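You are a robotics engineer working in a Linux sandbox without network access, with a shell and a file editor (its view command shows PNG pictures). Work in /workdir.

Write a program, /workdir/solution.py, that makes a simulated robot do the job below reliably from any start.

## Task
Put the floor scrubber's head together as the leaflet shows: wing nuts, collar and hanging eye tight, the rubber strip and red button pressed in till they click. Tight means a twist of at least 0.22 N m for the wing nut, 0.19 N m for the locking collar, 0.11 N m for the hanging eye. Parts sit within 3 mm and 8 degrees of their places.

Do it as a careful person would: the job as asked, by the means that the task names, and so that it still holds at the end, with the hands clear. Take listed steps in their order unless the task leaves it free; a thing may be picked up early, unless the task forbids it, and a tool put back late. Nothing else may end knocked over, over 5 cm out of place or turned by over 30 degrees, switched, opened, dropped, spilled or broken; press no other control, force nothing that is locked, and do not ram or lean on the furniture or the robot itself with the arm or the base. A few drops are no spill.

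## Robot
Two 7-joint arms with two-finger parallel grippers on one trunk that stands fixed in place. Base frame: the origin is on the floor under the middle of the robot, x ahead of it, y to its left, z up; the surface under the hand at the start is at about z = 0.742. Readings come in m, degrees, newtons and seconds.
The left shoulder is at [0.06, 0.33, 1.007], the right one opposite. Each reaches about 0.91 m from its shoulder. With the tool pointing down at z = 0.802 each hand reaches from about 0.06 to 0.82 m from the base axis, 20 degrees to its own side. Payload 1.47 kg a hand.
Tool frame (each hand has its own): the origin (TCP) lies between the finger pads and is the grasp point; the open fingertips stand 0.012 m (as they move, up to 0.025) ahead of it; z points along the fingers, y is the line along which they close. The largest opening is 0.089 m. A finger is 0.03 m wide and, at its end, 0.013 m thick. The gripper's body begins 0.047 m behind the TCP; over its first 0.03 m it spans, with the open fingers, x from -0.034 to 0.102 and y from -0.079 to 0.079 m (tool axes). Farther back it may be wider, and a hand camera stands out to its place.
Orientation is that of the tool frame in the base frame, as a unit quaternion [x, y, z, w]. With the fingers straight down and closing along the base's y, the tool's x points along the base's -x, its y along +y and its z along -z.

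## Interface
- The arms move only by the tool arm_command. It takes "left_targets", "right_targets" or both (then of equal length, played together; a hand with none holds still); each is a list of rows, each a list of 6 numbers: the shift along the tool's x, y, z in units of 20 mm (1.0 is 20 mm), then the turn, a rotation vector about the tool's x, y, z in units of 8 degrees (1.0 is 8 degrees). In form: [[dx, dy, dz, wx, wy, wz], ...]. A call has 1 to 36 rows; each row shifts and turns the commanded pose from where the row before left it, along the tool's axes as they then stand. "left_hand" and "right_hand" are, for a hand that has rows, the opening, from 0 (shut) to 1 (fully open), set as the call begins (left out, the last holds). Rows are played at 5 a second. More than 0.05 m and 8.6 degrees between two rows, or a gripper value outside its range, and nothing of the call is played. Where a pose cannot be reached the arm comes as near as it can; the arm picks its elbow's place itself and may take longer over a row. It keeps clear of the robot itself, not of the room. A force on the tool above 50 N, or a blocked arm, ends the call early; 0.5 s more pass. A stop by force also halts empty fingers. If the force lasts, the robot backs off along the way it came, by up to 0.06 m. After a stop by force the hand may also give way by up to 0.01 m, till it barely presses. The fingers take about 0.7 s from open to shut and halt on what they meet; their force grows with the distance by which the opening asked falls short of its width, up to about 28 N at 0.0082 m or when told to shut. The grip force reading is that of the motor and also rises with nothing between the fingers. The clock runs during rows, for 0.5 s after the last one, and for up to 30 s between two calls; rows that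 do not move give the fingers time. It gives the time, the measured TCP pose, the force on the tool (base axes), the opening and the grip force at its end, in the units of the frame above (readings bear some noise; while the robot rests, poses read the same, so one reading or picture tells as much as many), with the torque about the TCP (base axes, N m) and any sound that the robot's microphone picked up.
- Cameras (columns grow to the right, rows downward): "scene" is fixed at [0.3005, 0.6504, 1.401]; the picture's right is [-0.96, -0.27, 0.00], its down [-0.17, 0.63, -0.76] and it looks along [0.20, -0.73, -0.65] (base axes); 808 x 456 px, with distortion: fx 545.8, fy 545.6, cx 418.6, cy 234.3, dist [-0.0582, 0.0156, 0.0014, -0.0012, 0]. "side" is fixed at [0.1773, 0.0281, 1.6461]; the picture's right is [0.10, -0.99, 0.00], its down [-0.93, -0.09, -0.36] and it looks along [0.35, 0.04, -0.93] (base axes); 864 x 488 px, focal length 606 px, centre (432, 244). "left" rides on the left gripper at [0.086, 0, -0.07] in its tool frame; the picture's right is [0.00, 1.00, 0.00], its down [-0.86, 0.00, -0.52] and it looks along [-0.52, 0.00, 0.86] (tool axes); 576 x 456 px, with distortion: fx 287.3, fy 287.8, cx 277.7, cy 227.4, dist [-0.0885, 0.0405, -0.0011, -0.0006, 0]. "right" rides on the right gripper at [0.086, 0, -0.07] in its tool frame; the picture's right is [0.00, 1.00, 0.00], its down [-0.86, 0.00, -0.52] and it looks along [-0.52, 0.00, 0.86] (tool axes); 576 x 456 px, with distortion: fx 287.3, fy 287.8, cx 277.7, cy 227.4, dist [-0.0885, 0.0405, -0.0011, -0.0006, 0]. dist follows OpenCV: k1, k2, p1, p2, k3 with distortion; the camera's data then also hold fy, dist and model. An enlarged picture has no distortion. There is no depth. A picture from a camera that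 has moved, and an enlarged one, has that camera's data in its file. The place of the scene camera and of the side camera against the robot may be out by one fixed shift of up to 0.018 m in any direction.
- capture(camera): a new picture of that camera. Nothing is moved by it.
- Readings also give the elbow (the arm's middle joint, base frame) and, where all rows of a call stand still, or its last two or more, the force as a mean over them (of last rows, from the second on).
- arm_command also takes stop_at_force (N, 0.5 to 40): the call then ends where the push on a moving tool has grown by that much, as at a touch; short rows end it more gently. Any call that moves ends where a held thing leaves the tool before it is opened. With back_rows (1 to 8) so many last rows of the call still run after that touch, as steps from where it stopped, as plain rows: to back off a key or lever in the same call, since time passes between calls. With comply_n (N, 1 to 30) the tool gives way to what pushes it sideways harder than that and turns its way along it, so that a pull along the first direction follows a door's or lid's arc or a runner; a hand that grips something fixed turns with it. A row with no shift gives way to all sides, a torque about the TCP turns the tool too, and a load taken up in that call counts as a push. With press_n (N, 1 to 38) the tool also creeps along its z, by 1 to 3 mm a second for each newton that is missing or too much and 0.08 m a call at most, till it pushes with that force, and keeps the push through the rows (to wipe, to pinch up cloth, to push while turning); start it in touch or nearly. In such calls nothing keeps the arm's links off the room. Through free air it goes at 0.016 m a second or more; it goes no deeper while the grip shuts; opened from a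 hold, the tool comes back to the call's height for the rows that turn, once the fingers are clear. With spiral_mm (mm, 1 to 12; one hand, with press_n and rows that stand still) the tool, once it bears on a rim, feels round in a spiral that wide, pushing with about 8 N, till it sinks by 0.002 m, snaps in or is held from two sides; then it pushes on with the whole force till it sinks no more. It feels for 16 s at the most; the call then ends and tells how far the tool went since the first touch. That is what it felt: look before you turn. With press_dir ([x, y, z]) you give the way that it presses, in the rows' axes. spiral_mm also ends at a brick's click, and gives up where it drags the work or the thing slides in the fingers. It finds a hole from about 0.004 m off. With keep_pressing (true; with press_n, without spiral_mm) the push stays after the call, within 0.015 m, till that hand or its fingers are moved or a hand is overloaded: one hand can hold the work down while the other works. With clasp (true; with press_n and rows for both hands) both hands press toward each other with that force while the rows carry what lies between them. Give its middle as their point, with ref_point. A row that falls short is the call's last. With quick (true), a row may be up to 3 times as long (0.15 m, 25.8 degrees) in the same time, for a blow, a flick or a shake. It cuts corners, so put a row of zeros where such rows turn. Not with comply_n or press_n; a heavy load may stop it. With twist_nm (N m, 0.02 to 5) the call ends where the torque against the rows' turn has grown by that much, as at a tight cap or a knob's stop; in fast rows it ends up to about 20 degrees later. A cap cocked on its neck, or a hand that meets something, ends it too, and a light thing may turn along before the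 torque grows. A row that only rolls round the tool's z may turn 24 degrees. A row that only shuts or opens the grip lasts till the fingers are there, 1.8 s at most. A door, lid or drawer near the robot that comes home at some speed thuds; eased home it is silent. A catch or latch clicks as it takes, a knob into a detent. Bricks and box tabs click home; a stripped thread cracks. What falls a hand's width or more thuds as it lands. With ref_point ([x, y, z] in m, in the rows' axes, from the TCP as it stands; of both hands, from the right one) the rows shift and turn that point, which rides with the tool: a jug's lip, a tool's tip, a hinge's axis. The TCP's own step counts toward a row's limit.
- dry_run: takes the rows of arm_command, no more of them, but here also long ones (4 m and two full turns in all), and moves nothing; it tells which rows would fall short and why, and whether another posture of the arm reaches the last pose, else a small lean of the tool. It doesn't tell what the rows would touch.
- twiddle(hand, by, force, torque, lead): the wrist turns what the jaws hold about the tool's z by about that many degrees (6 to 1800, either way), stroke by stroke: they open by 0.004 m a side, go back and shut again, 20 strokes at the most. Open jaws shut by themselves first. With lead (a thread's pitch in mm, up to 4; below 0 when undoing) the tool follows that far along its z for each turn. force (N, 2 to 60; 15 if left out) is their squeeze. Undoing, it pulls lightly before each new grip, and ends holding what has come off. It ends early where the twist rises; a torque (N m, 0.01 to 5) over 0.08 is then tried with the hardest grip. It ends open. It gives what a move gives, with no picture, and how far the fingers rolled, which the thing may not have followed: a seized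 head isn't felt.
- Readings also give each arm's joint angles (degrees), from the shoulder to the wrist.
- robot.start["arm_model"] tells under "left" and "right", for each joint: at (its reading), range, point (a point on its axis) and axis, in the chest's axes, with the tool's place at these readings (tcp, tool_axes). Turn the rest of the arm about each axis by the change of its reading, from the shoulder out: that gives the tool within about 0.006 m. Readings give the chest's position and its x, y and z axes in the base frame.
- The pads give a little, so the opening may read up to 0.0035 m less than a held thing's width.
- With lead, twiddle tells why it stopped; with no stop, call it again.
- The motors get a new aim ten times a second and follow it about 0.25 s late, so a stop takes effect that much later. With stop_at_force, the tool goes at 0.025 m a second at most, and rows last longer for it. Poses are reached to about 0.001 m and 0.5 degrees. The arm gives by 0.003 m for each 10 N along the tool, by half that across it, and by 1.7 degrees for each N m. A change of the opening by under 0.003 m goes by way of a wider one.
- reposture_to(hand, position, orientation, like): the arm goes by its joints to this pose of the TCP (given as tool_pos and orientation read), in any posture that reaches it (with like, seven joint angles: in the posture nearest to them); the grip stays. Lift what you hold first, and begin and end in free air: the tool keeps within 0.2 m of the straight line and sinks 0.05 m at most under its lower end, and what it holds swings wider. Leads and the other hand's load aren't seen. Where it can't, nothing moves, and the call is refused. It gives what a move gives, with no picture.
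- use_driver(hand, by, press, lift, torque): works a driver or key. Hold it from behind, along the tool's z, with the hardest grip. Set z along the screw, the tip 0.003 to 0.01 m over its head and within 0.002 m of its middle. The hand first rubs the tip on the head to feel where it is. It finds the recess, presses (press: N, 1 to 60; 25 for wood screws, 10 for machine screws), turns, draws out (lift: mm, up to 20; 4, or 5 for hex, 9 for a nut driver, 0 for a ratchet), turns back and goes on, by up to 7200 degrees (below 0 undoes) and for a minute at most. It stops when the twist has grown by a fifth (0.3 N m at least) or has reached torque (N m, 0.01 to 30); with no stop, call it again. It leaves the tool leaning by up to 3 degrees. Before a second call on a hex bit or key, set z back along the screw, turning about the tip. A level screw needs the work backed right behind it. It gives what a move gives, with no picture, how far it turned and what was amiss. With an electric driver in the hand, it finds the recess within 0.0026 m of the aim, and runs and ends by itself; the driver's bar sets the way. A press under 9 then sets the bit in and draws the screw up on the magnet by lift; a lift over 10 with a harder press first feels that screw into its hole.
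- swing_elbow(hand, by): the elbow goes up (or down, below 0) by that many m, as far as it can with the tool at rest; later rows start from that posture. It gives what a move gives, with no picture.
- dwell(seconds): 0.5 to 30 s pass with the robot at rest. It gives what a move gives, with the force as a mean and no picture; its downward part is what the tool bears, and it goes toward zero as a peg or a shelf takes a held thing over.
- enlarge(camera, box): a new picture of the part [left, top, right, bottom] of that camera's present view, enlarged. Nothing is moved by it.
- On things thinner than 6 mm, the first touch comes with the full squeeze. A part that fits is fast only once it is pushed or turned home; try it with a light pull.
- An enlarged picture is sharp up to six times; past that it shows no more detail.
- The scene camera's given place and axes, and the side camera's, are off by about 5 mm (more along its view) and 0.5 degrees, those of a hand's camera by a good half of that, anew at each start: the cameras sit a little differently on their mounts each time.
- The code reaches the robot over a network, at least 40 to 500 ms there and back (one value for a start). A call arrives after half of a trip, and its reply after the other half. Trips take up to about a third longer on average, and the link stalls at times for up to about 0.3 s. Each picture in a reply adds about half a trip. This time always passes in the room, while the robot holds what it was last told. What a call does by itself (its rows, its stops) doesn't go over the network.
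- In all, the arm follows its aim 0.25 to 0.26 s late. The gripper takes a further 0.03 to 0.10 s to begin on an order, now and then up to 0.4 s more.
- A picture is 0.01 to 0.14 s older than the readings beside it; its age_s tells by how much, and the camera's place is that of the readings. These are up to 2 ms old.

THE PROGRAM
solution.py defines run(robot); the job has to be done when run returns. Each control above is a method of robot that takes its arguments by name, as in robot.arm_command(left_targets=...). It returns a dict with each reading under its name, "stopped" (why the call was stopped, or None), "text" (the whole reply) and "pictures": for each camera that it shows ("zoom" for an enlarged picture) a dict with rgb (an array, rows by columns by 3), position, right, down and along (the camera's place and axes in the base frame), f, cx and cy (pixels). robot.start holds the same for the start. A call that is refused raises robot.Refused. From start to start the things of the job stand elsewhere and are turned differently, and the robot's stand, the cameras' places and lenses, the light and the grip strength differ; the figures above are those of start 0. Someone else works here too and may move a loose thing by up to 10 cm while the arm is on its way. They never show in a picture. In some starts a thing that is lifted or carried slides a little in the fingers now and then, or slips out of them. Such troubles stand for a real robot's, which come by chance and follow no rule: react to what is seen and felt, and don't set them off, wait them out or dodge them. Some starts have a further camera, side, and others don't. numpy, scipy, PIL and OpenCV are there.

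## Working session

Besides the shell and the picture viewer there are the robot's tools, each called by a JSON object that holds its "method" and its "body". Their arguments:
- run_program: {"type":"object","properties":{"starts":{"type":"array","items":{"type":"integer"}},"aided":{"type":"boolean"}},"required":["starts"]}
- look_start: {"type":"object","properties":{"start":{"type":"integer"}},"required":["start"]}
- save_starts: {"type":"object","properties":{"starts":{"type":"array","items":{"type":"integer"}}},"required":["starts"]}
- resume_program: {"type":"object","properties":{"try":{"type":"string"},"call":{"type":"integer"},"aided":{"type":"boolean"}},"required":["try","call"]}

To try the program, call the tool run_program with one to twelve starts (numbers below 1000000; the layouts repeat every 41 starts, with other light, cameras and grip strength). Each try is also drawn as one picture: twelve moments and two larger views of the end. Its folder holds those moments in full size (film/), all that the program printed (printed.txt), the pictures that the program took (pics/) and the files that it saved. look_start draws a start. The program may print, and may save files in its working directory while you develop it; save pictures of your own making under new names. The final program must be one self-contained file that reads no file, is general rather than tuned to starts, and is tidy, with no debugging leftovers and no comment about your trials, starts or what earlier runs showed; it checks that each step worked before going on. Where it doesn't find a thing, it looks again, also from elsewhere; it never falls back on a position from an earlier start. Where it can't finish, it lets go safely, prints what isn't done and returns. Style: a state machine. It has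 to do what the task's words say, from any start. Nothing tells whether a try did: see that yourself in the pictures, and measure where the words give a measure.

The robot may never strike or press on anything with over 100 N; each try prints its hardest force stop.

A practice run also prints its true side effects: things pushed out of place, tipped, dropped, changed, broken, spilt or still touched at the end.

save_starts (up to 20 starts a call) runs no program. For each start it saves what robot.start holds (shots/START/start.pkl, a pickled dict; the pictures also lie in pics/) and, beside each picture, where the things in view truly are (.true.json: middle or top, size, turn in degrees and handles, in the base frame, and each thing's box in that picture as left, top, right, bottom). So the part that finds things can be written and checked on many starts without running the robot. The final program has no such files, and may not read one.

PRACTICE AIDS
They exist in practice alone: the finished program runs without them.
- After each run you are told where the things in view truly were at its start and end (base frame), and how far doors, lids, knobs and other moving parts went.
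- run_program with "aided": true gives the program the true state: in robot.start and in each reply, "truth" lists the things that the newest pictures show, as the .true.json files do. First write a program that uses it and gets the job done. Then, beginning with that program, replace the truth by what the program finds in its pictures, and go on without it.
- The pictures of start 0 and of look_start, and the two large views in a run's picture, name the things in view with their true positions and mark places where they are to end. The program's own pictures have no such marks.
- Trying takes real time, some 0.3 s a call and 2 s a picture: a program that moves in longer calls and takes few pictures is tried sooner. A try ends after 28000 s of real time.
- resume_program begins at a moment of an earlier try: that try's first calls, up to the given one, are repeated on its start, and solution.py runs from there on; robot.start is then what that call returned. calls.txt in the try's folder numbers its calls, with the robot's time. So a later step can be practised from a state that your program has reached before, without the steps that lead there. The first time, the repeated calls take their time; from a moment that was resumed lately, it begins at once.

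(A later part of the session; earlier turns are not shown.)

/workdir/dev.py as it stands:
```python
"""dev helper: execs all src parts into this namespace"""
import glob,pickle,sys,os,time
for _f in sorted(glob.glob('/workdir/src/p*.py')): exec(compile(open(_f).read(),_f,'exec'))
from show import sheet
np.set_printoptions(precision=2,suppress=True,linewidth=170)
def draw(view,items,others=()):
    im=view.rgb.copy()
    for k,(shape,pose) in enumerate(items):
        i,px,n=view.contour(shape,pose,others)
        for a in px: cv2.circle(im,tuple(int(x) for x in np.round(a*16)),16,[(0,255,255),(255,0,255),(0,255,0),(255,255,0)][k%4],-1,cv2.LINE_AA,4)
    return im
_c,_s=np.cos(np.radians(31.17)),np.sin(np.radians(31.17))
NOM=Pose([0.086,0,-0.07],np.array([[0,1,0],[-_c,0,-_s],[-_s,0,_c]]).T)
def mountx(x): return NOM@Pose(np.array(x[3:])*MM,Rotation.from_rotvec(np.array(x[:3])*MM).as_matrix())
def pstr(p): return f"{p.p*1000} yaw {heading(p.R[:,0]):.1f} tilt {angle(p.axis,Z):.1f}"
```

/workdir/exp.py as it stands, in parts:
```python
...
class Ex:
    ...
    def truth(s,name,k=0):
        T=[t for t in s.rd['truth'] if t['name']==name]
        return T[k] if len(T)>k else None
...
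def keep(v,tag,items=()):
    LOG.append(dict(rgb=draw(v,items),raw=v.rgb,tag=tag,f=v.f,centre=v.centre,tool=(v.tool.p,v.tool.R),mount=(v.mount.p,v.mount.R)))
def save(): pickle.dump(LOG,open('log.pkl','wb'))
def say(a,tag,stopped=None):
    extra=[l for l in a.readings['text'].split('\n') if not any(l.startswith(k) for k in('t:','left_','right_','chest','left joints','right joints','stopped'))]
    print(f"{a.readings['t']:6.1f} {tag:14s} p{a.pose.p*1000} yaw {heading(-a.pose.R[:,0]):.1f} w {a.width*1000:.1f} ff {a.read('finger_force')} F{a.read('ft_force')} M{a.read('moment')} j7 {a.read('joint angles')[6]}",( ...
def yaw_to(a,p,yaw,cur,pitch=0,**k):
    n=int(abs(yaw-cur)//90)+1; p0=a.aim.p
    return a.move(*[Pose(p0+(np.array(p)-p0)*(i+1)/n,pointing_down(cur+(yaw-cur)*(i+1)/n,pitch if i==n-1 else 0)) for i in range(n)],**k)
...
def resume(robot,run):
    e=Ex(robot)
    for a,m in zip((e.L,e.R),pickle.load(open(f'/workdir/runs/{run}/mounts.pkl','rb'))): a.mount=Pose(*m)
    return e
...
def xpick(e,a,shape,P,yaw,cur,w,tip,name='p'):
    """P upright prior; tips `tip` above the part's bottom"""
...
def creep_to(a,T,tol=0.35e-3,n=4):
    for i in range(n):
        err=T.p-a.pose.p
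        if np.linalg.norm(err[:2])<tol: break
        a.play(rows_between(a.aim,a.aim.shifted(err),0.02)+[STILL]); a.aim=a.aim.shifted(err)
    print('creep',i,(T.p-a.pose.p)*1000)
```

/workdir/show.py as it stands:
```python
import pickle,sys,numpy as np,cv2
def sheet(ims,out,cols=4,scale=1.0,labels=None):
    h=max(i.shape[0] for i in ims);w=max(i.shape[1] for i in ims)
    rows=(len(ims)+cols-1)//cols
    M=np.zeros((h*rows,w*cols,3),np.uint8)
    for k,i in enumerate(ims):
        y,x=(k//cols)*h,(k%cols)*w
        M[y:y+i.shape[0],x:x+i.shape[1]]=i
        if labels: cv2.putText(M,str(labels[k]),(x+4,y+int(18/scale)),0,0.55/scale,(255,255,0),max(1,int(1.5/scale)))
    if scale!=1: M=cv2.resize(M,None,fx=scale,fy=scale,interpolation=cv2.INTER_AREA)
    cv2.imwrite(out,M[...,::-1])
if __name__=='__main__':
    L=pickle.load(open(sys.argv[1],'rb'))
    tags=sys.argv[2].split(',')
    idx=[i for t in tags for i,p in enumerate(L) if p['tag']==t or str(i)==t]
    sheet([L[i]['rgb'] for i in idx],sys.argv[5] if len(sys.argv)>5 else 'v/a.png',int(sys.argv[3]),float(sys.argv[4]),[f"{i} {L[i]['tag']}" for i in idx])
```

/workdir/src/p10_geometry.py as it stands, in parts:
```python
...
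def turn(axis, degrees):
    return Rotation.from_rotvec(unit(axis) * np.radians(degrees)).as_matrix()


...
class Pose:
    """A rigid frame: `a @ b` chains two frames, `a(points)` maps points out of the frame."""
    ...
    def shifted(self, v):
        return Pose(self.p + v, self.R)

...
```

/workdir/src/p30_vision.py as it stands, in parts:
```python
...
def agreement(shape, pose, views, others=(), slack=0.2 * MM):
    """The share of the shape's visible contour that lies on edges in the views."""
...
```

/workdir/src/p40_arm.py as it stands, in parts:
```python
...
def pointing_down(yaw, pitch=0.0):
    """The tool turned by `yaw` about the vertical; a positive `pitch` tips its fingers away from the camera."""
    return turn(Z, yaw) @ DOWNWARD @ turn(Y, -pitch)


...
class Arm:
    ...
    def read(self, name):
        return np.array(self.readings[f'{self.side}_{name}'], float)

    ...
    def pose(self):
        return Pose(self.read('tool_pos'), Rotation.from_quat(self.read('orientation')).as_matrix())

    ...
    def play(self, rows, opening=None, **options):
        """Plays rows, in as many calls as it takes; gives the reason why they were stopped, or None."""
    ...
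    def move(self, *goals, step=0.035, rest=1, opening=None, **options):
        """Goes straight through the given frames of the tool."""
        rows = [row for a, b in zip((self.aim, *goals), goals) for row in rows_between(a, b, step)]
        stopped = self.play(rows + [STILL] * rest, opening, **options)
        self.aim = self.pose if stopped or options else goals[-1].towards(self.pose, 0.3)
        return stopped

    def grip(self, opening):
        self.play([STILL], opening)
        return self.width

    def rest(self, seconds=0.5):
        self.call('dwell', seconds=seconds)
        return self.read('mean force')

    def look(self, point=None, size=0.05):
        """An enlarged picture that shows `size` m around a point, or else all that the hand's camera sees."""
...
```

{"method": "resume_program", "body": {"try": "016_start26", "call": 368, "aided": true}}

```text
start 26: the program ran to its end; ended at 662 s after 125 calls; force stops 0; side effects: scrub block is still touched; scrub eye is still touched; picture: runs/017_start26/film.png
truly, at the start (base frame, m): scrubber block middle [0.599, 0.09, 0.78], turned -85.0 degrees; socket plate middle [0.512, 0.186, 0.766], turned -86.0 degrees; collet middle [0.482, 0.069, 0.755], turned 120.0 degrees; wing nut middle [0.601, 0.258, 0.754], turned -29.0 degrees; wing nut middle [0.617, -0.105, 0.754], turned 119.0 degrees; locking collar middle [0.537, 0.309, 0.755], turned -179.0 degrees; rubber strip middle [0.66, 0.14, 0.76], turned -90.0 degrees; colour button middle [0.627, -0.151, 0.753], turned -52.0 degrees; hanging eye middle [0.491, -0.129, 0.763], turned 24.0 degrees; rail post middle [0.415, -0.238, 0.827], turned -90.0 degrees; rail post middle [0.415, -0.298, 0.827], turned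 -90.0 degrees; short peg middle [0.325, -0.238, 0.782], turned -90.0 degrees; short peg middle [0.325, -0.295, 0.782], turned -90.0 degrees; short peg middle [0.26, -0.238, 0.782], turned -90.0 degrees; new washer middle [0.525, 0.38, 0.757], turned -90.0 degrees; short peg middle [0.26, -0.295, 0.782], turned -90.0 degrees
truly, at the end (base frame, m): scrubber block middle [0.592, 0.094, 0.78], turned -87.0 degrees; socket plate middle [0.585, 0.093, 0.818], turned -87.0 degrees; collet middle [0.584, 0.094, 0.838], turned 126.0 degrees; wing nut middle [0.582, 0.153, 0.811], turned 161.0 degrees; locking collar middle [0.585, 0.093, 0.842], turned -179.0 degrees; rubber strip middle [0.66, 0.14, 0.76], turned -90.0 degrees; colour button middle [0.627, -0.151, 0.753], turned -52.0 degrees; hanging eye middle [0.58, 0.211, 0.805], turned 93.0 degrees; floor scrubber leaflet middle [0.786, 0.055, 0.873], turned -90.0 degrees; new washer middle [0.525, 0.38, 0.757], turned -90.0 degrees; rail post middle [0.415, -0.238, 0.827], turned -90.0 degrees; chrome shroud middle [0.562, 0.515, 0.855], turned -90.0 degrees; cross handle middle [0.562, 0.515, 0.888], turned -90.0 degrees; tap stand middle [0.56, 0.515, 0.793], turned -90.0 degrees; rail post middle [0.415, -0.298, 0.827], turned -90.0 degrees; short peg middle [0.325, -0.238, 0.782], turned -90.0 degrees
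 21.7 F[0.5 0.2 0.2] M[-0.01 -0.02  0.16] j7 -60.9  
     twist -0.143
      [('hanging eye', [0.579, 0.211, 0.805], 101.0, 0, [0.787, 0.824])]
 612.3 turn           p[578.9 211.4 834.5] yaw 95.5 w 4.9 ff 22.2 F[ 0.  -0.5  0.9] M[0.01 0.03 0.17] j7 -65.6  
     twist -0.170
 615.8 turn           p[579.2 211.4 834.5] yaw 90.9 w 5.7 ff 21.5 F[ 0.3 -0.1 -0.7] M[0.   0.   0.43] j7 -69.9  
     twist -0.390
      [('hanging eye', [0.579, 0.211, 0.805], 93.0, 0, [0.787, 0.824])]
 619.5 turn           p[579.5 211.4 834.8] yaw 85.9 w 7.1 ff 22.2 F[0.4 0.  0.1] M[0.02 0.02 0.46] j7 -74.6  
     twist -0.437
 623.0 turn           p[579.1 211.4 835.1] yaw 81.0 w 8.7 ff 22.8 F[ 1.2  1.  -0.6] M[ 0.06 -0.1   0.46] j7 -79.0  
     twist -0.444
      [('hanging eye', [0.579, 0.211, 0.805], 93.0, 0, [0.787, 0.824])]
 626.6 turn           p[578.9 211.4 835.1] yaw 76.0 w 10.4 ff 22.8 F[1.  0.7 0.3] M[ 0.01 -0.04  0.42] j7 -83.7  
     twist -0.423
 630.1 turn           p[579.2 211.4 835.4] yaw 71.0 w 12.2 ff 22.9 F[2.3 1.5 1.5] M[ 0.02 -0.06  0.44] j7 -88.4  
     twist -0.427
      [('hanging eye', [0.579, 0.211, 0.805], 93.0, 0, [0.787, 0.824])]
 633.8 turn           p[579.  211.3 835.9] yaw 66.1 w 13.6 ff 23.1 F[0.5 1.7 3.5] M[ 0.01 -0.04  0.45] j7 -93.2  
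     twist -0.430
 637.3 turn           p[578.9 211.2 836.3] yaw 61.0 w 14.7 ff 22.2 F[0.6 1.  3.2] M[ 0.02 -0.02  0.45] j7 -98.0  
     twist -0.393
      [('hanging eye', [0.579, 0.211, 0.805], 93.0, 0, [0.787, 0.824])]
 641.0 turn           p[578.9 210.7 836.6] yaw 55.9 w 15.9 ff 22.6 F[-0.7  1.9  5.2] M[ 0.02 -0.02  0.43] j7 -102.6  
     twist -0.380
 644.4 turn           p[579.  210.8 837.3] yaw 50.7 w 16.8 ff 22.5 F[0.6 0.9 5.9] M[-0.01 -0.01  0.39] j7 -107.8  
     twist -0.343
      [('hanging eye', [0.579, 0.211, 0.805], 93.0, 0, [0.787, 0.824])]
 648.2 turn           p[578.9 210.8 837.7] yaw 45.9 w 17.7 ff 23.1 F[-0.4  0.4  7.7] M[0.02 0.03 0.38] j7 -112.2  
     twist -0.310
 651.7 turn           p[578.9 210.8 838.3] yaw 40.5 w 18.2 ff 22.3 F[ 0.3 -0.1  6.2] M[-0.02 -0.01  0.31] j7 -117.3  
     twist -0.280
      [('hanging eye', [0.579, 0.211, 0.805], 93.0, 0, [0.787, 0.824])]
 655.4 turn           p[578.7 210.7 839. ] yaw 35.6 w 18.8 ff 23.3 F[0.7 1.  6.7] M[0.03 0.01 0.28] j7 -121.8  
     twist -0.247
 658.9 turn           p[578.9 210.7 839.5] yaw 30.6 w 19.3 ff 23.3 F[-1.4  2.   9.1] M[0.05 0.06 0.26] j7 -126.4  
     twist -0.213
      [('hanging eye', [0.58, 0.211, 0.805], 93.0, 0, [0.787, 0.824])]
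```

```bash
cd /workdir; cut -c1-200 runs/017_start26/printed.txt; tail -1 runs/017_start26/calls.txt;  python show.py runs/017_start26/log.pkl eye,hole,in 4 0.75
```

```text
eye [ 490.97 -128.44  744.  ] yaw 24.0 tilt 0.0 0.7133101084585927
 538.6 down           p[ 490.7 -128.3  785.6] yaw 113.7 w 40.1 ff 0.0 F[-0.2  0.1  0.3] M[ 0.02 -0.03 -0.02] j7 -9.4  
 539.6 grip           p[ 490.8 -128.2  785.9] yaw 113.8 w 25.5 ff 22.6 F[0.1 0.9 0.3] M[0.02 0.03 0.01] j7 -9.4  
in hand [ 0.24  0.   41.9 ] [-0.36  0.13 41.55] [ 0.01  0.   -1.  ] 0.689491865264262
[591.32  93.72 796.  ] yaw -87.2 tilt 0.0 [578.1  211.34 816.47] yaw 93.3 tilt 0.7 [-0.49  0.14 41.73]
creep 0 [ 0.02 -0.29 -0.7 ]
 555.3 lower          p[578.7 211.2 836.7] yaw -177.1 w 25.5 ff 23.4 F[0.  0.3 0.4] M[ 0.   -0.01 -0.01] j7 17.4 stopped in row 4 (left hand): the force on the tool changed by as much as was asked; th
bottom [ 0.48 -0.01 -1.2 ]
      [('hanging eye', [0.579, 0.211, 0.813], 94.0, 0, [0.795, 0.832])]
      [('hanging eye', [0.579, 0.211, 0.81], 94.0, 0, [0.791, 0.828])]
 563.3 turn           p[578.5 211.5 835.8] yaw 92.9 w 4.7 ff 21.7 F[-0.4 -0.2 -0.2] M[-0.04 -0.01  0.01] j7 -67.4  
      [('hanging eye', [0.579, 0.211, 0.809], -87.0, 0, [0.79, 0.827])]
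 570.6 turn           p[578.6 211.6 835.4] yaw 93.2 w 4.8 ff 21.6 F[-0.6  0.9  0.2] M[0.01 0.   0.04] j7 -67.4  
      [('hanging eye', [0.579, 0.211, 0.808], 93.0, 0, [0.79, 0.827])]
 578.4 turn           p[578.2 211.2 835.5] yaw 93.0 w 4.7 ff 21.6 F[ 0.2 -0.1  0.2] M[ 0.04 -0.01  0.  ] j7 -67.7  
      [('hanging eye', [0.578, 0.211, 0.808], -87.0, 0, [0.789, 0.826])]
 586.2 turn           p[578.4 211.4 835.1] yaw 93.2 w 4.5 ff 21.4 F[-0.6  0.2  1. ] M[ 0.05  0.02 -0.04] j7 -67.6  
      [('hanging eye', [0.579, 0.211, 0.807], 93.0, 0, [0.788, 0.825])]
 593.2 turn           p[578.6 211.5 835.2] yaw 93.1 w 5.1 ff 21.3 F[0.1 0.4 0.2] M[ 0.03 -0.01 -0.02] j7 -67.6  
      [('hanging eye', [0.579, 0.211, 0.806], -87.0, 0, [0.787, 0.824])]
 600.6 turn           p[578.8 211.  834.6] yaw 110.0 w 4.6 ff 22.0 F[-0.8 -0.1  0.4] M[-0.05  0.01 -0.1 ] j7 -51.9 stopped in row 10 (left hand): the torque grew by the amount asked; the commanded pos
      [('hanging eye', [0.579, 0.211, 0.805], 110.0, 0, [0.787, 0.824])]
0.08007743149387297
 605.1 turn           p[578.9 211.4 834.6] yaw 105.5 w 4.6 ff 21.6 F[ 0.5  0.3 -0.8] M[ 0.03 -0.01  0.15] j7 -56.1  
     twist -0.113
 608.6 turn           p[578.9 211.4 834.5] yaw 100.4 w 4.6 ff 21.7 F[0.5 0.2 0.2] M[-0.01 -0.02  0.16] j7 -60.9  
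     twist -0.143
      [('hanging eye', [0.579, 0.211, 0.805], 101.0, 0, [0.787, 0.824])]
 612.3 turn           p[578.9 211.4 834.5] yaw 95.5 w 4.9 ff 22.2 F[ 0.  -0.5  0.9] M[0.01 0.03 0.17] j7 -65.6  
     twist -0.170
 615.8 turn           p[579.2 211.4 834.5] yaw 90.9 w 5.7 ff 21.5 F[ 0.3 -0.1 -0.7] M[0.   0.   0.43] j7 -69.9  
     twist -0.390
      [('hanging eye', [0.579, 0.211, 0.805], 93.0, 0, [0.787, 0.824])]
 619.5 turn           p[579.5 211.4 834.8] yaw 85.9 w 7.1 ff 22.2 F[0.4 0.  0.1] M[0.02 0.02 0.46] j7 -74.6  
     twist -0.437
 623.0 turn           p[579.1 211.4 835.1] yaw 81.0 w 8.7 ff 22.8 F[ 1.2  1.  -0.6] M[ 0.06 -0.1   0.46] j7 -79.0  
     twist -0.444
      [('hanging eye', [0.579, 0.211, 0.805], 93.0, 0, [0.787, 0.824])]
 626.6 turn           p[578.9 211.4 835.1] yaw 76.0 w 10.4 ff 22.8 F[1.  0.7 0.3] M[ 0.01 -0.04  0.42] j7 -83.7  
     twist -0.423
 630.1 turn           p[579.2 211.4 835.4] yaw 71.0 w 12.2 ff 22.9 F[2.3 1.5 1.5] M[ 0.02 -0.06  0.44] j7 -88.4  
     twist -0.427
      [('hanging eye', [0.579, 0.211, 0.805], 93.0, 0, [0.787, 0.824])]
 633.8 turn           p[579.  211.3 835.9] yaw 66.1 w 13.6 ff 23.1 F[0.5 1.7 3.5] M[ 0.01 -0.04  0.45] j7 -93.2  
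     twist -0.430
 637.3 turn           p[578.9 211.2 836.3] yaw 61.0 w 14.7 ff 22.2 F[0.6 1.  3.2] M[ 0.02 -0.02  0.45] j7 -98.0  
     twist -0.393
      [('hanging eye', [0.579, 0.211, 0.805], 93.0, 0, [0.787, 0.824])]
 641.0 turn           p[578.9 210.7 836.6] yaw 55.9 w 15.9 ff 22.6 F[-0.7  1.9  5.2] M[ 0.02 -0.02  0.43] j7 -102.6  
     twist -0.380
 644.4 turn           p[579.  210.8 837.3] yaw 50.7 w 16.8 ff 22.5 F[0.6 0.9 5.9] M[-0.01 -0.01  0.39] j7 -107.8  
     twist -0.343
      [('hanging eye', [0.579, 0.211, 0.805], 93.0, 0, [0.787, 0.824])]
 648.2 turn           p[578.9 210.8 837.7] yaw 45.9 w 17.7 ff 23.1 F[-0.4  0.4  7.7] M[0.02 0.03 0.38] j7 -112.2  
     twist -0.310
 651.7 turn           p[578.9 210.8 838.3] yaw 40.5 w 18.2 ff 22.3 F[ 0.3 -0.1  6.2] M[-0.02 -0.01  0.31] j7 -117.3  
     twist -0.280
      [('hanging eye', [0.579, 0.211, 0.805], 93.0, 0, [0.787, 0.824])]
 655.4 turn           p[578.7 210.7 839. ] yaw 35.6 w 18.8 ff 23.3 F[0.7 1.  6.7] M[0.03 0.01 0.28] j7 -121.8  
     twist -0.247
 658.9 turn           p[578.9 210.7 839.5] yaw 30.6 w 19.3 ff 23.3 F[-1.4  2.   9.1] M[0.05 0.06 0.26] j7 -126.4  
     twist -0.213
      [('hanging eye', [0.58, 0.211, 0.805], 93.0, 0, [0.787, 0.824])]
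493 661.5 s enlarge
```

View /workdir/v/a.png

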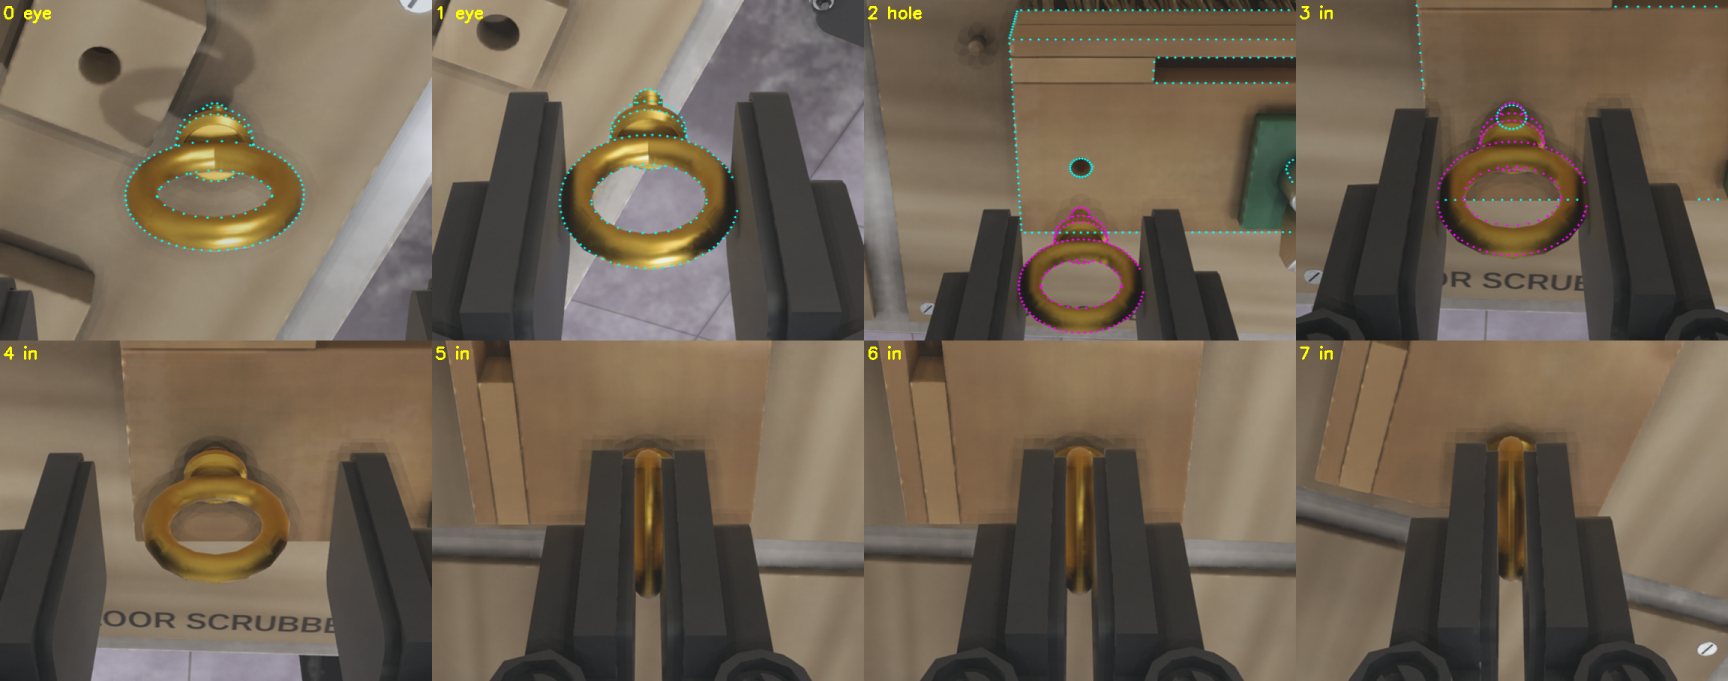

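```bash
cd /workdir
cat > solution.py <<'E'
import sys; sys.path.insert(0,'/workdir')
from exp import *
def run(robot):
    e=resume(robot,'008_start26'); L,R=e.L,e.R
    def tr(*names): print('     ',[(n,t['centre'],t['yaw'],t['tilt'],t['foot_top_z']) for n in names for t in [e.truth(n)] if t])
    L.play([STILL]*4,0.045); L.aim=L.pose
    L.move(L.aim.shifted([0,0,0.08])); yaw_to(L,[.5,.35,.95],90,30)
    R.play([STILL]*3,0.072); R.aim=R.pose; HP=R.pose
    R.move(HP.shifted([0,-0.03,0.1]))
    H,H2=xpick(e,R,BUTTON,Pose([.627,-.151,.744]),-177,-87,0.018,0.009,'button')
    B=Pose([.592,.094,.796],turn(Z,-87)); hole=B([.118,-.007,0])
    R2=pointing_down(183)
    R.move(Pose(hole+[0,0,0.02]-R2@H.p,R2)); R.rest()
    v=R.look(hole,0.09); Q=fit(BUTTON,R.pose@H,[v]); B=fit(BLOCK,B,[v],LEVEL,others=[(BUTTON,Q)]); keep(v,'hole',[(BLOCK,B),(BUTTON,Q)]); print(pstr(B),pstr(Q),(R.pose.inv@Q).p*1000)
    hole=B([.118,-.007,0])
    Tt=Pose(hole+[0,0,0.003]-R2@H.p,R2)
    R.move(Tt); creep_to(R,Tt)
    s=R.move(R.aim.shifted([0,0,-0.011]),step=0.002,stop_at_force=4); say(R,'lower',s); print('bottom',((R.pose@H).p-hole)*1000)
    v=R.look(hole+[0,0,.015],0.06); keep(v,'in',[(BLOCK,B),(BUTTON,R.pose@H)]); tr('colour button')
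    R.grip(0.03); R.aim=R.pose; R.move(Pose(hole+[0,0,0.022+0.025],R2)); R.rest()
    v=R.look(hole+[0,0,.015],0.06); keep(v,'in'); tr('colour button')
    R.grip(0)
    s=R.move(R.aim.shifted([0,0,-0.015]),step=0.002,stop_at_force=3); say(R,'touch',s)
    for k in range(14):
        s=R.play([[0,0,0.05,0,0,0],STILL,STILL,STILL]); say(R,'push',s); print('    ',R.read('mean force'))
        if s or R.read('mean force')[2]>36: break
    R.aim=R.pose; R.move(R.aim.shifted([0,0,0.03]),opening=0.04); R.rest()
    v=R.look(hole+[0,0,.015],0.06); keep(v,'in'); tr('colour button','scrubber block')
    save()
    R.move(Pose(hole+[0,-0.03,0.1],HP.R))
    # strip
    S=Pose([.66,.14,.744],turn(Z,-90)); G=Pose([-0.036,0,0.016+0.025],DOWNWARD)
    T=S@G
    L.move(T.shifted([0,0,0.06]),opening=0.02); say(L,'over'); L.rest()
    V=[L.look(S([-0.07,0,0.016]),0.1),L.look()]; S=fit(STRIP,S,V,LEVEL); print(pstr(S),agreement(STRIP,S,V))
    for v in V: keep(v,'strip',[(STRIP,S)])
    T=S@G; s=L.move(T,step=0.015); say(L,'down',s); L.grip(0); say(L,'grip'); H=L.pose.inv@S; H.p[1]=0
    s=L.move(L.aim.shifted([0,0,0.02]),step=0.005); say(L,'up',s)
    s=L.move(L.aim.shifted([0,0,0.07]),step=0.02); say(L,'up',s)
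    v=L.look(); tr('rubber strip')
    T=B@Pose([0,0.021,0.008])@H.inv
    L.move(T.shifted([0,0,0.03]),T); 
    R.move(HP.shifted([0,-0.01,0.04]))
    for k in range(3):
        L.rest(); Q=L.pose@H
        V=[L.look(B([-0.09,0.021,0.01]),0.07),R.look(B([0.09,0.021,0.01]),0.07)]
        Q=fit(STRIP,Q,V); B=fit(BLOCK,B,V,LEVEL,others=[(STRIP,Q)]); print(pstr(B),pstr(Q),pstr(B.inv@Q),(B.inv@Q).R[:,0]); tr('rubber strip','scrubber block')
        L.rest(5)
    for v in V: keep(v,'strip',[(STRIP,Q),(BLOCK,B)])
    save()
E
```

```text
(no output)
```

{"method": "resume_program", "body": {"try": "017_start26", "call": 493, "aided": true}}

```text
start 26: the program ran to its end; ended at 759 s after 69 calls; force stops 0; side effects: scrub strip is still touched; picture: runs/018_start26/film.png
truly, at the start (base frame, m): scrubber block middle [0.599, 0.09, 0.78], turned -85.0 degrees; socket plate middle [0.512, 0.186, 0.766], turned -86.0 degrees; collet middle [0.482, 0.069, 0.755], turned 120.0 degrees; wing nut middle [0.601, 0.258, 0.754], turned -29.0 degrees; wing nut middle [0.617, -0.105, 0.754], turned 119.0 degrees; locking collar middle [0.537, 0.309, 0.755], turned -179.0 degrees; rubber strip middle [0.66, 0.14, 0.76], turned -90.0 degrees; colour button middle [0.627, -0.151, 0.753], turned -52.0 degrees; hanging eye middle [0.491, -0.129, 0.763], turned 24.0 degrees; rail post middle [0.415, -0.238, 0.827], turned -90.0 degrees; rail post middle [0.415, -0.298, 0.827], turned -90.0 degrees; short peg middle [0.325, -0.238, 0.782], turned -90.0 degrees; short peg middle [0.325, -0.295, 0.782], turned -90.0 degrees; short peg middle [0.26, -0.238, 0.782], turned -90.0 degrees; new washer middle [0.525, 0.38, 0.757], turned -90.0 degrees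; short peg middle [0.26, -0.295, 0.782], turned -90.0 degrees
truly, at the end (base frame, m): scrubber block middle [0.591, 0.089, 0.78], turned -87.0 degrees; socket plate middle [0.584, 0.089, 0.818], turned -87.0 degrees; collet middle [0.584, 0.09, 0.838], turned 127.0 degrees; wing nut middle [0.581, 0.149, 0.811], turned 161.0 degrees; wing nut middle [0.617, -0.105, 0.754], turned 119.0 degrees; locking collar middle [0.584, 0.089, 0.842], turned -178.0 degrees; rubber strip middle [0.613, 0.095, 0.82], turned -88.0 degrees; colour button middle [0.59, -0.029, 0.797], turned -53.0 degrees; hanging eye middle [0.564, 0.276, 0.746], turned -158.0 degrees; floor scrubber leaflet middle [0.786, 0.055, 0.873], turned -90.0 degrees; rail post middle [0.415, -0.238, 0.827], turned -90.0 degrees; rail post middle [0.415, -0.298, 0.827], turned -90.0 degrees; short peg middle [0.325, -0.238, 0.782], turned -90.0 degrees; short peg middle [0.325, -0.295, 0.782], turned -90.0 degrees; chrome shroud middle [0.562, 0.515, 0.855], turned -90.0 degrees; cross handle middle [0.562, 0.515, 0.888], turned -90.0 degrees
 w 0.0 ff 17.4 F[-2.8 -2.1 13. ] M[-0.07  0.07  0.02] j7 51.5  
     [-2.66 -1.67 13.23]
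 710.3 push           p[592.2 -22.5 830.2] yaw -176.9 w 0.0 ff 16.9 F[-3.3 -1.7 14.4] M[-0.14  0.07 -0.02] j7 51.5  
     [-3.39 -2.29 14.69]
 711.7 push           p[592.4 -22.3 830.1] yaw -177.0 w 0.0 ff 17.2 F[-3.5 -2.7 15.6] M[-0.1   0.11 -0.03] j7 51.6  
     [-3.9  -2.81 16.7 ]
 713.1 push           p[592.4 -22.3 830.1] yaw -177.0 w 0.0 ff 17.1 F[-0.7 -1.7 15.4] M[-0.09  0.07 -0.02] j7 51.7  
     [-2.41 -2.16 17.27]
 714.5 push           p[592.6 -22.1 830.1] yaw -177.0 w 0.0 ff 17.1 F[-2.6 -2.2 18.2] M[-0.12  0.12 -0.02] j7 51.7  
     [-3.39 -3.   18.79]
 716.0 push           p[592.7 -22.  830.1] yaw -177.0 w 0.0 ff 17.3 F[-4.1 -3.4 19.2] M[-0.12  0.16 -0.02] j7 51.7  
     [-3.73 -3.51 20.19]
      [('colour button', [0.59, -0.029, 0.797], -53.0, 0, [0.788, 0.806]), ('scrubber block', [0.591, 0.089, 0.78], -87.0, 0, [0.744, 0.816])]
 727.2 over           p[659.8 174.3 843.7] yaw -90.2 w 20.0 ff 0.1 F[ 0.2 -0.5  0.5] M[0.01 0.   0.  ] j7 106.7  
[660.25 139.93 744.  ] yaw -90.1 tilt 0.0 0.6132304529521527
 730.4 down           p[659.9 175.  784.4] yaw -90.3 w 20.0 ff 0.1 F[ 1.2 -0.1  0.1] M[-0.03  0.   -0.03] j7 107.0  
 731.4 grip           p[659.9 175.1 784.5] yaw -90.3 w 6.2 ff 22.4 F[0.1 0.3 0.6] M[-0.03  0.03  0.03] j7 107.0  
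 733.0 up             p[660.1 175.8 804.6] yaw -90.3 w 6.2 ff 21.7 F[-0.4 -1.1 -0.7] M[0.03 0.   0.03] j7 106.8  
 734.6 up             p[660.4 175.6 874.6] yaw -90.3 w 6.2 ff 22.1 F[ 0.4 -0.3 -0.7] M[ 0.03  0.02 -0.01] j7 106.2  
      [('rubber strip', [0.66, 0.141, 0.85], -90.0, 0, [0.834, 0.866])]
[592.06  93.45 796.  ] yaw -86.7 tilt 0.0 [612.76  95.5  807.2 ] yaw -87.8 tilt 0.6 [-0.85 20.79 11.2 ] yaw -1.2 tilt 0.6 [ 1.   -0.02 -0.01]
      [('rubber strip', [0.613, 0.095, 0.82], -88.0, 0, [0.804, 0.836]), ('scrubber block', [0.591, 0.089, 0.78], -87.0, 0, [0.744, 0.816])]
[592.08  93.4  796.  ] yaw -86.7 tilt 0.0 [612.76  95.64 806.68] yaw -87.8 tilt 0.5 [-1.03 20.78 10.68] yaw -1.1 tilt 0.5 [ 1.   -0.02 -0.01]
      [('rubber strip', [0.613, 0.095, 0.82], -88.0, 0, [0.804, 0.836]), ('scrubber block', [0.591, 0.089, 0.78], -87.0, 0, [0.744, 0.816])]
[592.04  93.42 796.  ] yaw -86.7 tilt 0.0 [612.74  95.57 806.72] yaw -87.8 tilt 0.4 [-0.94 20.78 10.72] yaw -1.1 tilt 0.4 [ 1.   -0.02 -0.01]
      [('rubber strip', [0.613, 0.095, 0.82], -88.0, 0, [0.804, 0.836]), ('scrubber block', [0.591, 0.089, 0.78], -87.0, 0, [0.744, 0.816])]
```

```bash
cd /workdir; cut -c1-200 runs/018_start26/printed.txt|head -40; tail -1 runs/018_start26/calls.txt;  python show.py runs/018_start26/log.pkl button,hole,in,strip 4 0.75
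```

```text
button [ 628.41 -150.81  744.  ] yaw -13.8 tilt 0.0 0.5187352490647448
 675.8 down           p[ 628.1 -150.3  777.2] yaw -177.0 w 32.4 ff 0.0 F[-0.1 -0.4 -0.6] M[-0.01  0.02 -0.01] j7 39.2  
 677.0 grip           p[ 628.3 -150.4  777.7] yaw -177.0 w 17.8 ff 23.1 F[-0.3  0.5  0.1] M[-0.02  0.05  0.02] j7 39.0  
in hand [ 0.15  0.   33.7 ] [-4.73 -0.05 37.06] [ 0.1 -0.  -1. ] 0.6044114757467888
[592.36  93.88 796.  ] yaw -87.1 tilt 0.0 [586.09 -23.69 812.26] yaw -5.0 tilt 5.7 [-4.73 -0.11 37.05]
creep 3 [ 0.3  -0.13  0.2 ]
 688.9 lower          p[591.2 -24.6 822.4] yaw -177.0 w 17.8 ff 23.5 F[ 0.1 -0.4  1.3] M[ 0.01 -0.03  0.  ] j7 51.2  
bottom [-0.07 -0.13 -7.3 ]
      [('colour button', [0.59, -0.024, 0.798], -52.0, 0, [0.789, 0.807])]
      [('colour button', [0.59, -0.024, 0.798], -52.0, 0, [0.789, 0.807])]
 696.0 touch          p[591.6 -23.8 830.6] yaw -177.0 w 0.0 ff 18.7 F[-0.2 -0.3  0.1] M[ 0.01  0.01 -0.01] j7 51.4 stopped in row 9 (right hand): the force on the tool changed by as much as was asked;
 697.5 push           p[591.9 -23.7 830.5] yaw -177.0 w 0.0 ff 16.8 F[-0.5 -0.5  3.7] M[-0.02  0.01 -0.02] j7 51.4  
     [0.17 0.09 1.44]
 698.9 push           p[591.8 -23.7 830.5] yaw -177.0 w 0.0 ff 17.3 F[ 0.5 -0.4  2.2] M[ 0.04 -0.01 -0.01] j7 51.4  
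     [0.96 0.62 2.48]
 700.3 push           p[591.9 -23.4 830.5] yaw -177.0 w 0.0 ff 16.9 F[ 0.3 -0.5  3.6] M[-0.02  0.02  0.02] j7 51.4  
     [-0.11 -0.21  4.16]
 701.8 push           p[591.9 -22.9 830.3] yaw -177.0 w 0.0 ff 17.0 F[-0.2 -0.6  6.1] M[-0.02  0.01  0.04] j7 51.5  
     [-0.89 -0.8   5.79]
 703.2 push           p[591.8 -22.9 830.3] yaw -176.9 w 0.0 ff 17.3 F[-0.4  0.8  6.5] M[-0.01 -0.01 -0.01] j7 51.4  
     [-0.03  0.6   6.81]
 704.6 push           p[591.8 -22.8 830.3] yaw -176.9 w 0.0 ff 16.7 F[0.1 0.4 8.1] M[-0.03  0.02 -0.01] j7 51.5  
     [-0.27 -0.17  8.53]
 706.0 push           p[591.8 -22.7 830.3] yaw -176.9 w 0.0 ff 16.8 F[-0.6 -1.1  9.9] M[-0.03  0.06  0.  ] j7 51.5  
     [-1.08 -0.8   9.84]
 707.4 push           p[591.9 -22.5 830.2] yaw -176.9 w 0.0 ff 17.0 F[-1.5 -0.6 10. ] M[-0.07  0.08  0.01] j7 51.5  
     [-1.82 -1.33 11.51]
 708.9 push           p[592.  -22.4 830.2] yaw -176.9 w 0.0 ff 17.4 F[-2.8 -2.1 13. ] M[-0.07  0.07  0.02] j7 51.5  
     [-2.66 -1.67 13.23]
 710.3 push           p[592.2 -22.5 830.2] yaw -176.9 w 0.0 ff 16.9 F[-3.3 -1.7 14.4] M[-0.14  0.07 -0.02] j7 51.5  
     [-3.39 -2.29 14.69]
 711.7 push           p[592.4 -22.3 830.1] yaw -177.0 w 0.0 ff 17.2 F[-3.5 -2.7 15.6] M[-0.1   0.11 -0.03] j7 51.6  
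     [-3.9  -2.81 16.7 ]
 713.1 push           p[592.4 -22.3 830.1] yaw -177.0 w 0.0 ff 17.1 F[-0.7 -1.7 15.4] M[-0.09  0.07 -0.02] j7 51.7  
     [-2.41 -2.16 17.27]
 714.5 push           p[592.6 -22.1 830.1] yaw -177.0 w 0.0 ff 17.1 F[-2.6 -2.2 18.2] M[-0.12  0.12 -0.02] j7 51.7  
     [-3.39 -3.   18.79]
 716.0 push           p[592.7 -22.  830.1] yaw -177.0 w 0.0 ff 17.3 F[-4.1 -3.4 19.2] M[-0.12  0.16 -0.02] j7 51.7  
     [-3.73 -3.51 20.19]
      [('colour button', [0.59, -0.029, 0.797], -53.0, 0, [0.788, 0.806]), ('scrubber block', [0.591, 0.089, 0.78], -87.0, 0, [0.744, 0.816])]
562 759.2 s dwell
```

View /workdir/v/a.png

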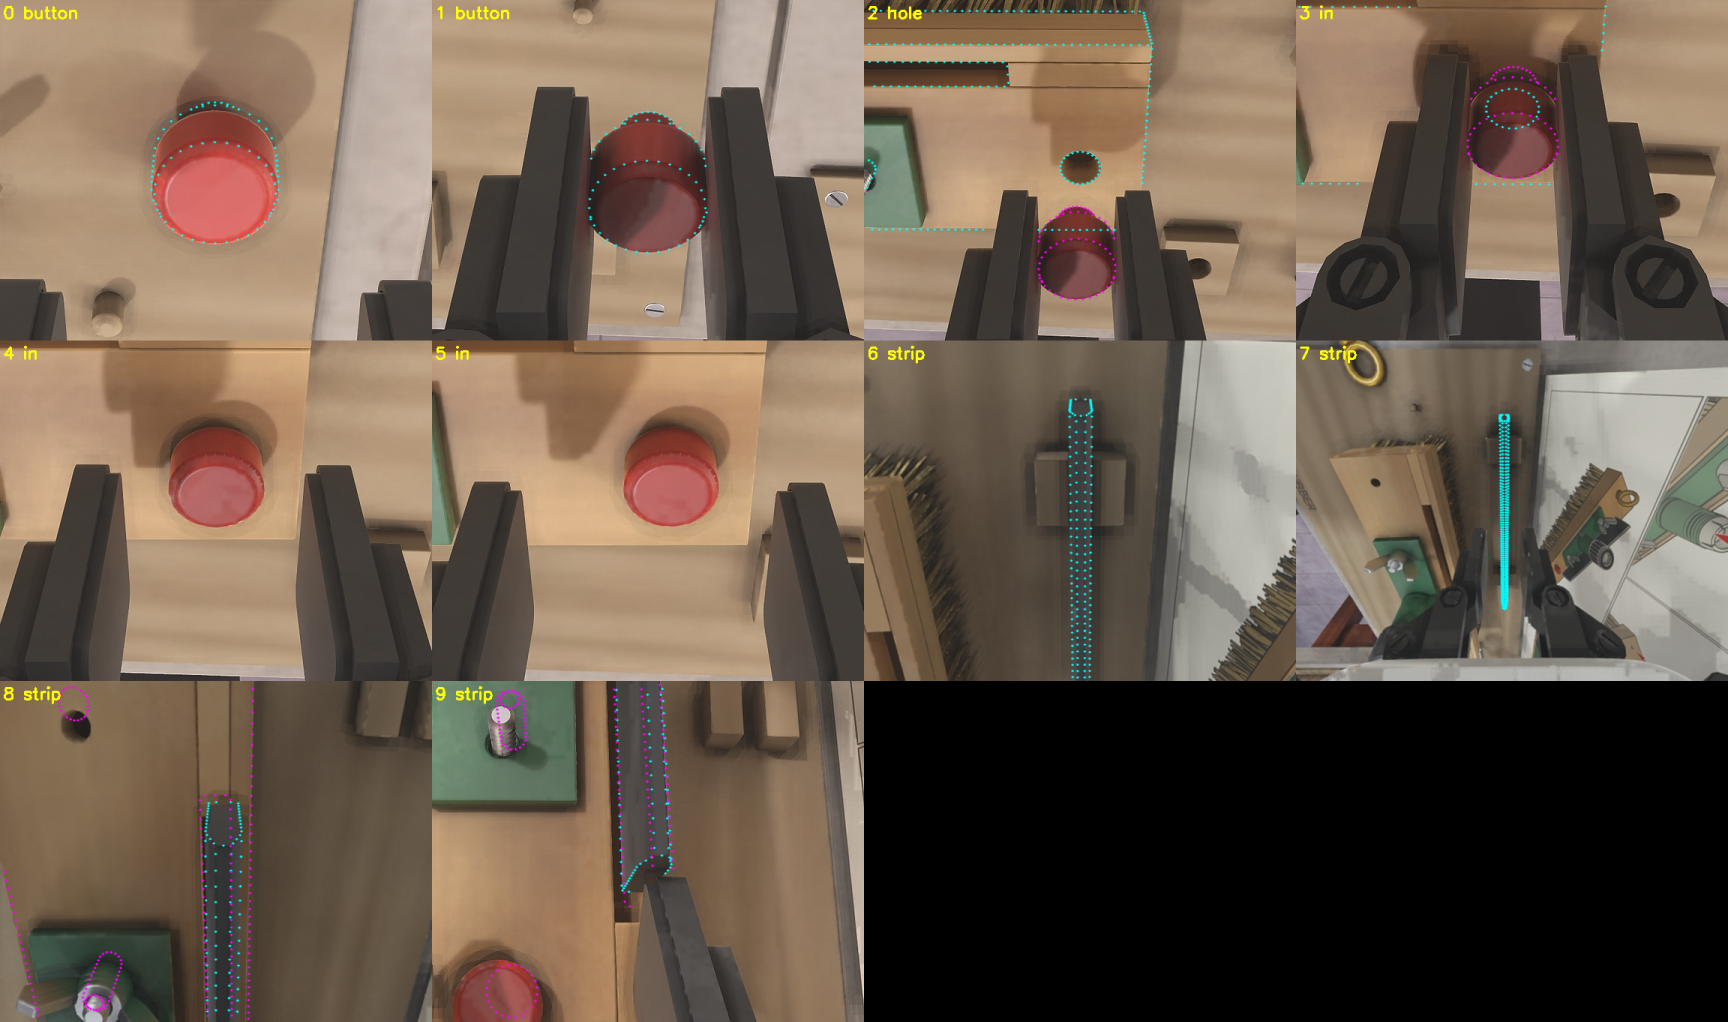

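View /workdir/runs/018_start26/film.png

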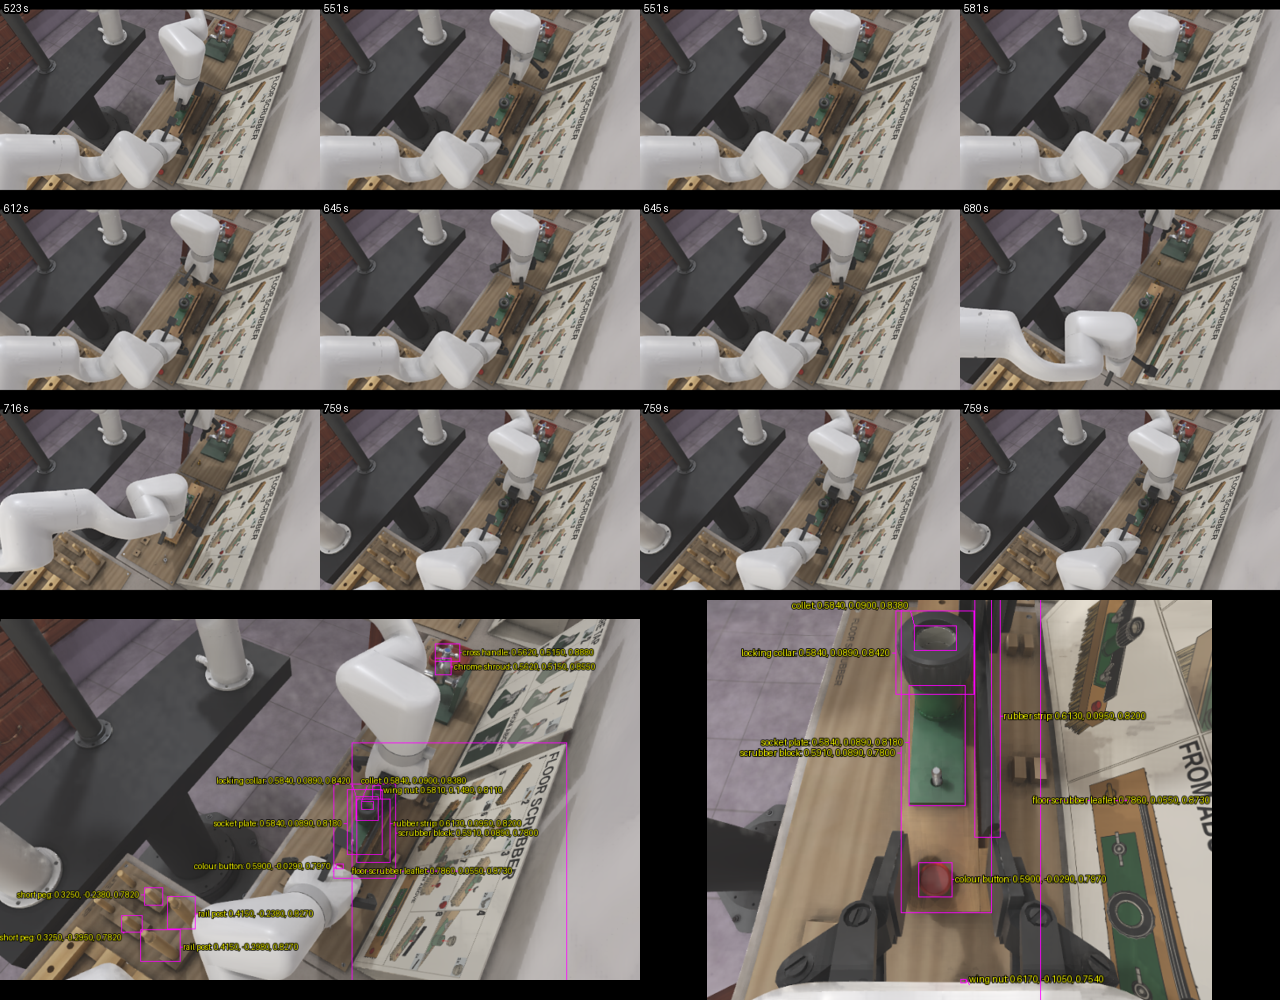

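```bash
cd /workdir; grep -n heard runs/01[3-8]_start26/printed.txt | cut -c1-250; ls runs/018_start26/film runs/018_start26/pics | head -60; sed -n 492,520p runs/018_start26/calls.txt
```

```text
runs/018_start26/printed.txt:11: 696.0 touch          p[591.6 -23.8 830.6] yaw -177.0 w 0.0 ff 18.7 F[-0.2 -0.3  0.1] M[ 0.01  0.01 -0.01] j7 51.4 stopped in row 9 (right hand): the force on the tool changed by as much as was asked; the commanded pos
runs/018_start26/film:
00_523s.png
01_551s.png
02_551s.png
03_581s.png
04_612s.png
05_645s.png
06_645s.png
07_680s.png
08_716s.png
09_759s.png
10_759s.png
11_759s.png

runs/018_start26/pics:
546_zoom.json
546_zoom.png
554_zoom.json
554_zoom.png
560_zoom.json
560_zoom.png
563_zoom.json
563_zoom.png
569_zoom.json
569_zoom.png
573_zoom.json
573_zoom.png
593_zoom.json
593_zoom.png
597_zoom.json
597_zoom.png
598_zoom.json
598_zoom.png
603_zoom.json
603_zoom.png
607_zoom.json
607_zoom.png
608_zoom.json
608_zoom.png
611_zoom.json
611_zoom.png
612_zoom.json
612_zoom.png
615_zoom.json
615_zoom.png
616_zoom.json
616_zoom.png
492 660.1 s arm_command
493 660.2 s enlarge
494 662.1 s arm_command
495 663.5 s arm_command
496 666.4 s arm_command
497 667.8 s arm_command
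498 669.2 s arm_command
499 673.0 s arm_command
500 674.1 s dwell
501 674.3 s enlarge
502 675.8 s arm_command
503 677.0 s arm_command
504 678.4 s arm_command
505 679.6 s dwell
506 679.7 s enlarge
507 681.4 s arm_command
508 682.5 s dwell
509 682.6 s enlarge
510 683.8 s arm_command
511 684.8 s arm_command
512 685.8 s arm_command
513 686.9 s arm_command
514 688.9 s arm_command
515 689.0 s enlarge
516 690.1 s arm_command
517 691.1 s arm_command
518 692.2 s dwell
519 692.4 s enlarge
520 693.7 s arm_command
```

```bash
cd /workdir; sed -n 11p runs/018_start26/printed.txt; python - <<'E'
import cv2,numpy as np
ims=[cv2.imread(f'/workdir/runs/018_start26/film/{n}.png') for n in('06_645s','07_680s','08_716s')]
print(ims[0].shape)
h,w=ims[0].shape[:2]
cv2.imwrite('/workdir/v/a.png',np.hstack([cv2.resize(i[int(.2*h):int(.7*h),int(.5*w):int(.8*w)],None,fx=3,fy=3,interpolation=cv2.INTER_CUBIC) for i in ims]))
E
```

```text
 696.0 touch          p[591.6 -23.8 830.6] yaw -177.0 w 0.0 ff 18.7 F[-0.2 -0.3  0.1] M[ 0.01  0.01 -0.01] j7 51.4 stopped in row 9 (right hand): the force on the tool changed by as much as was asked; the commanded pose now l ['heard: snap']
(400, 640, 3)
```

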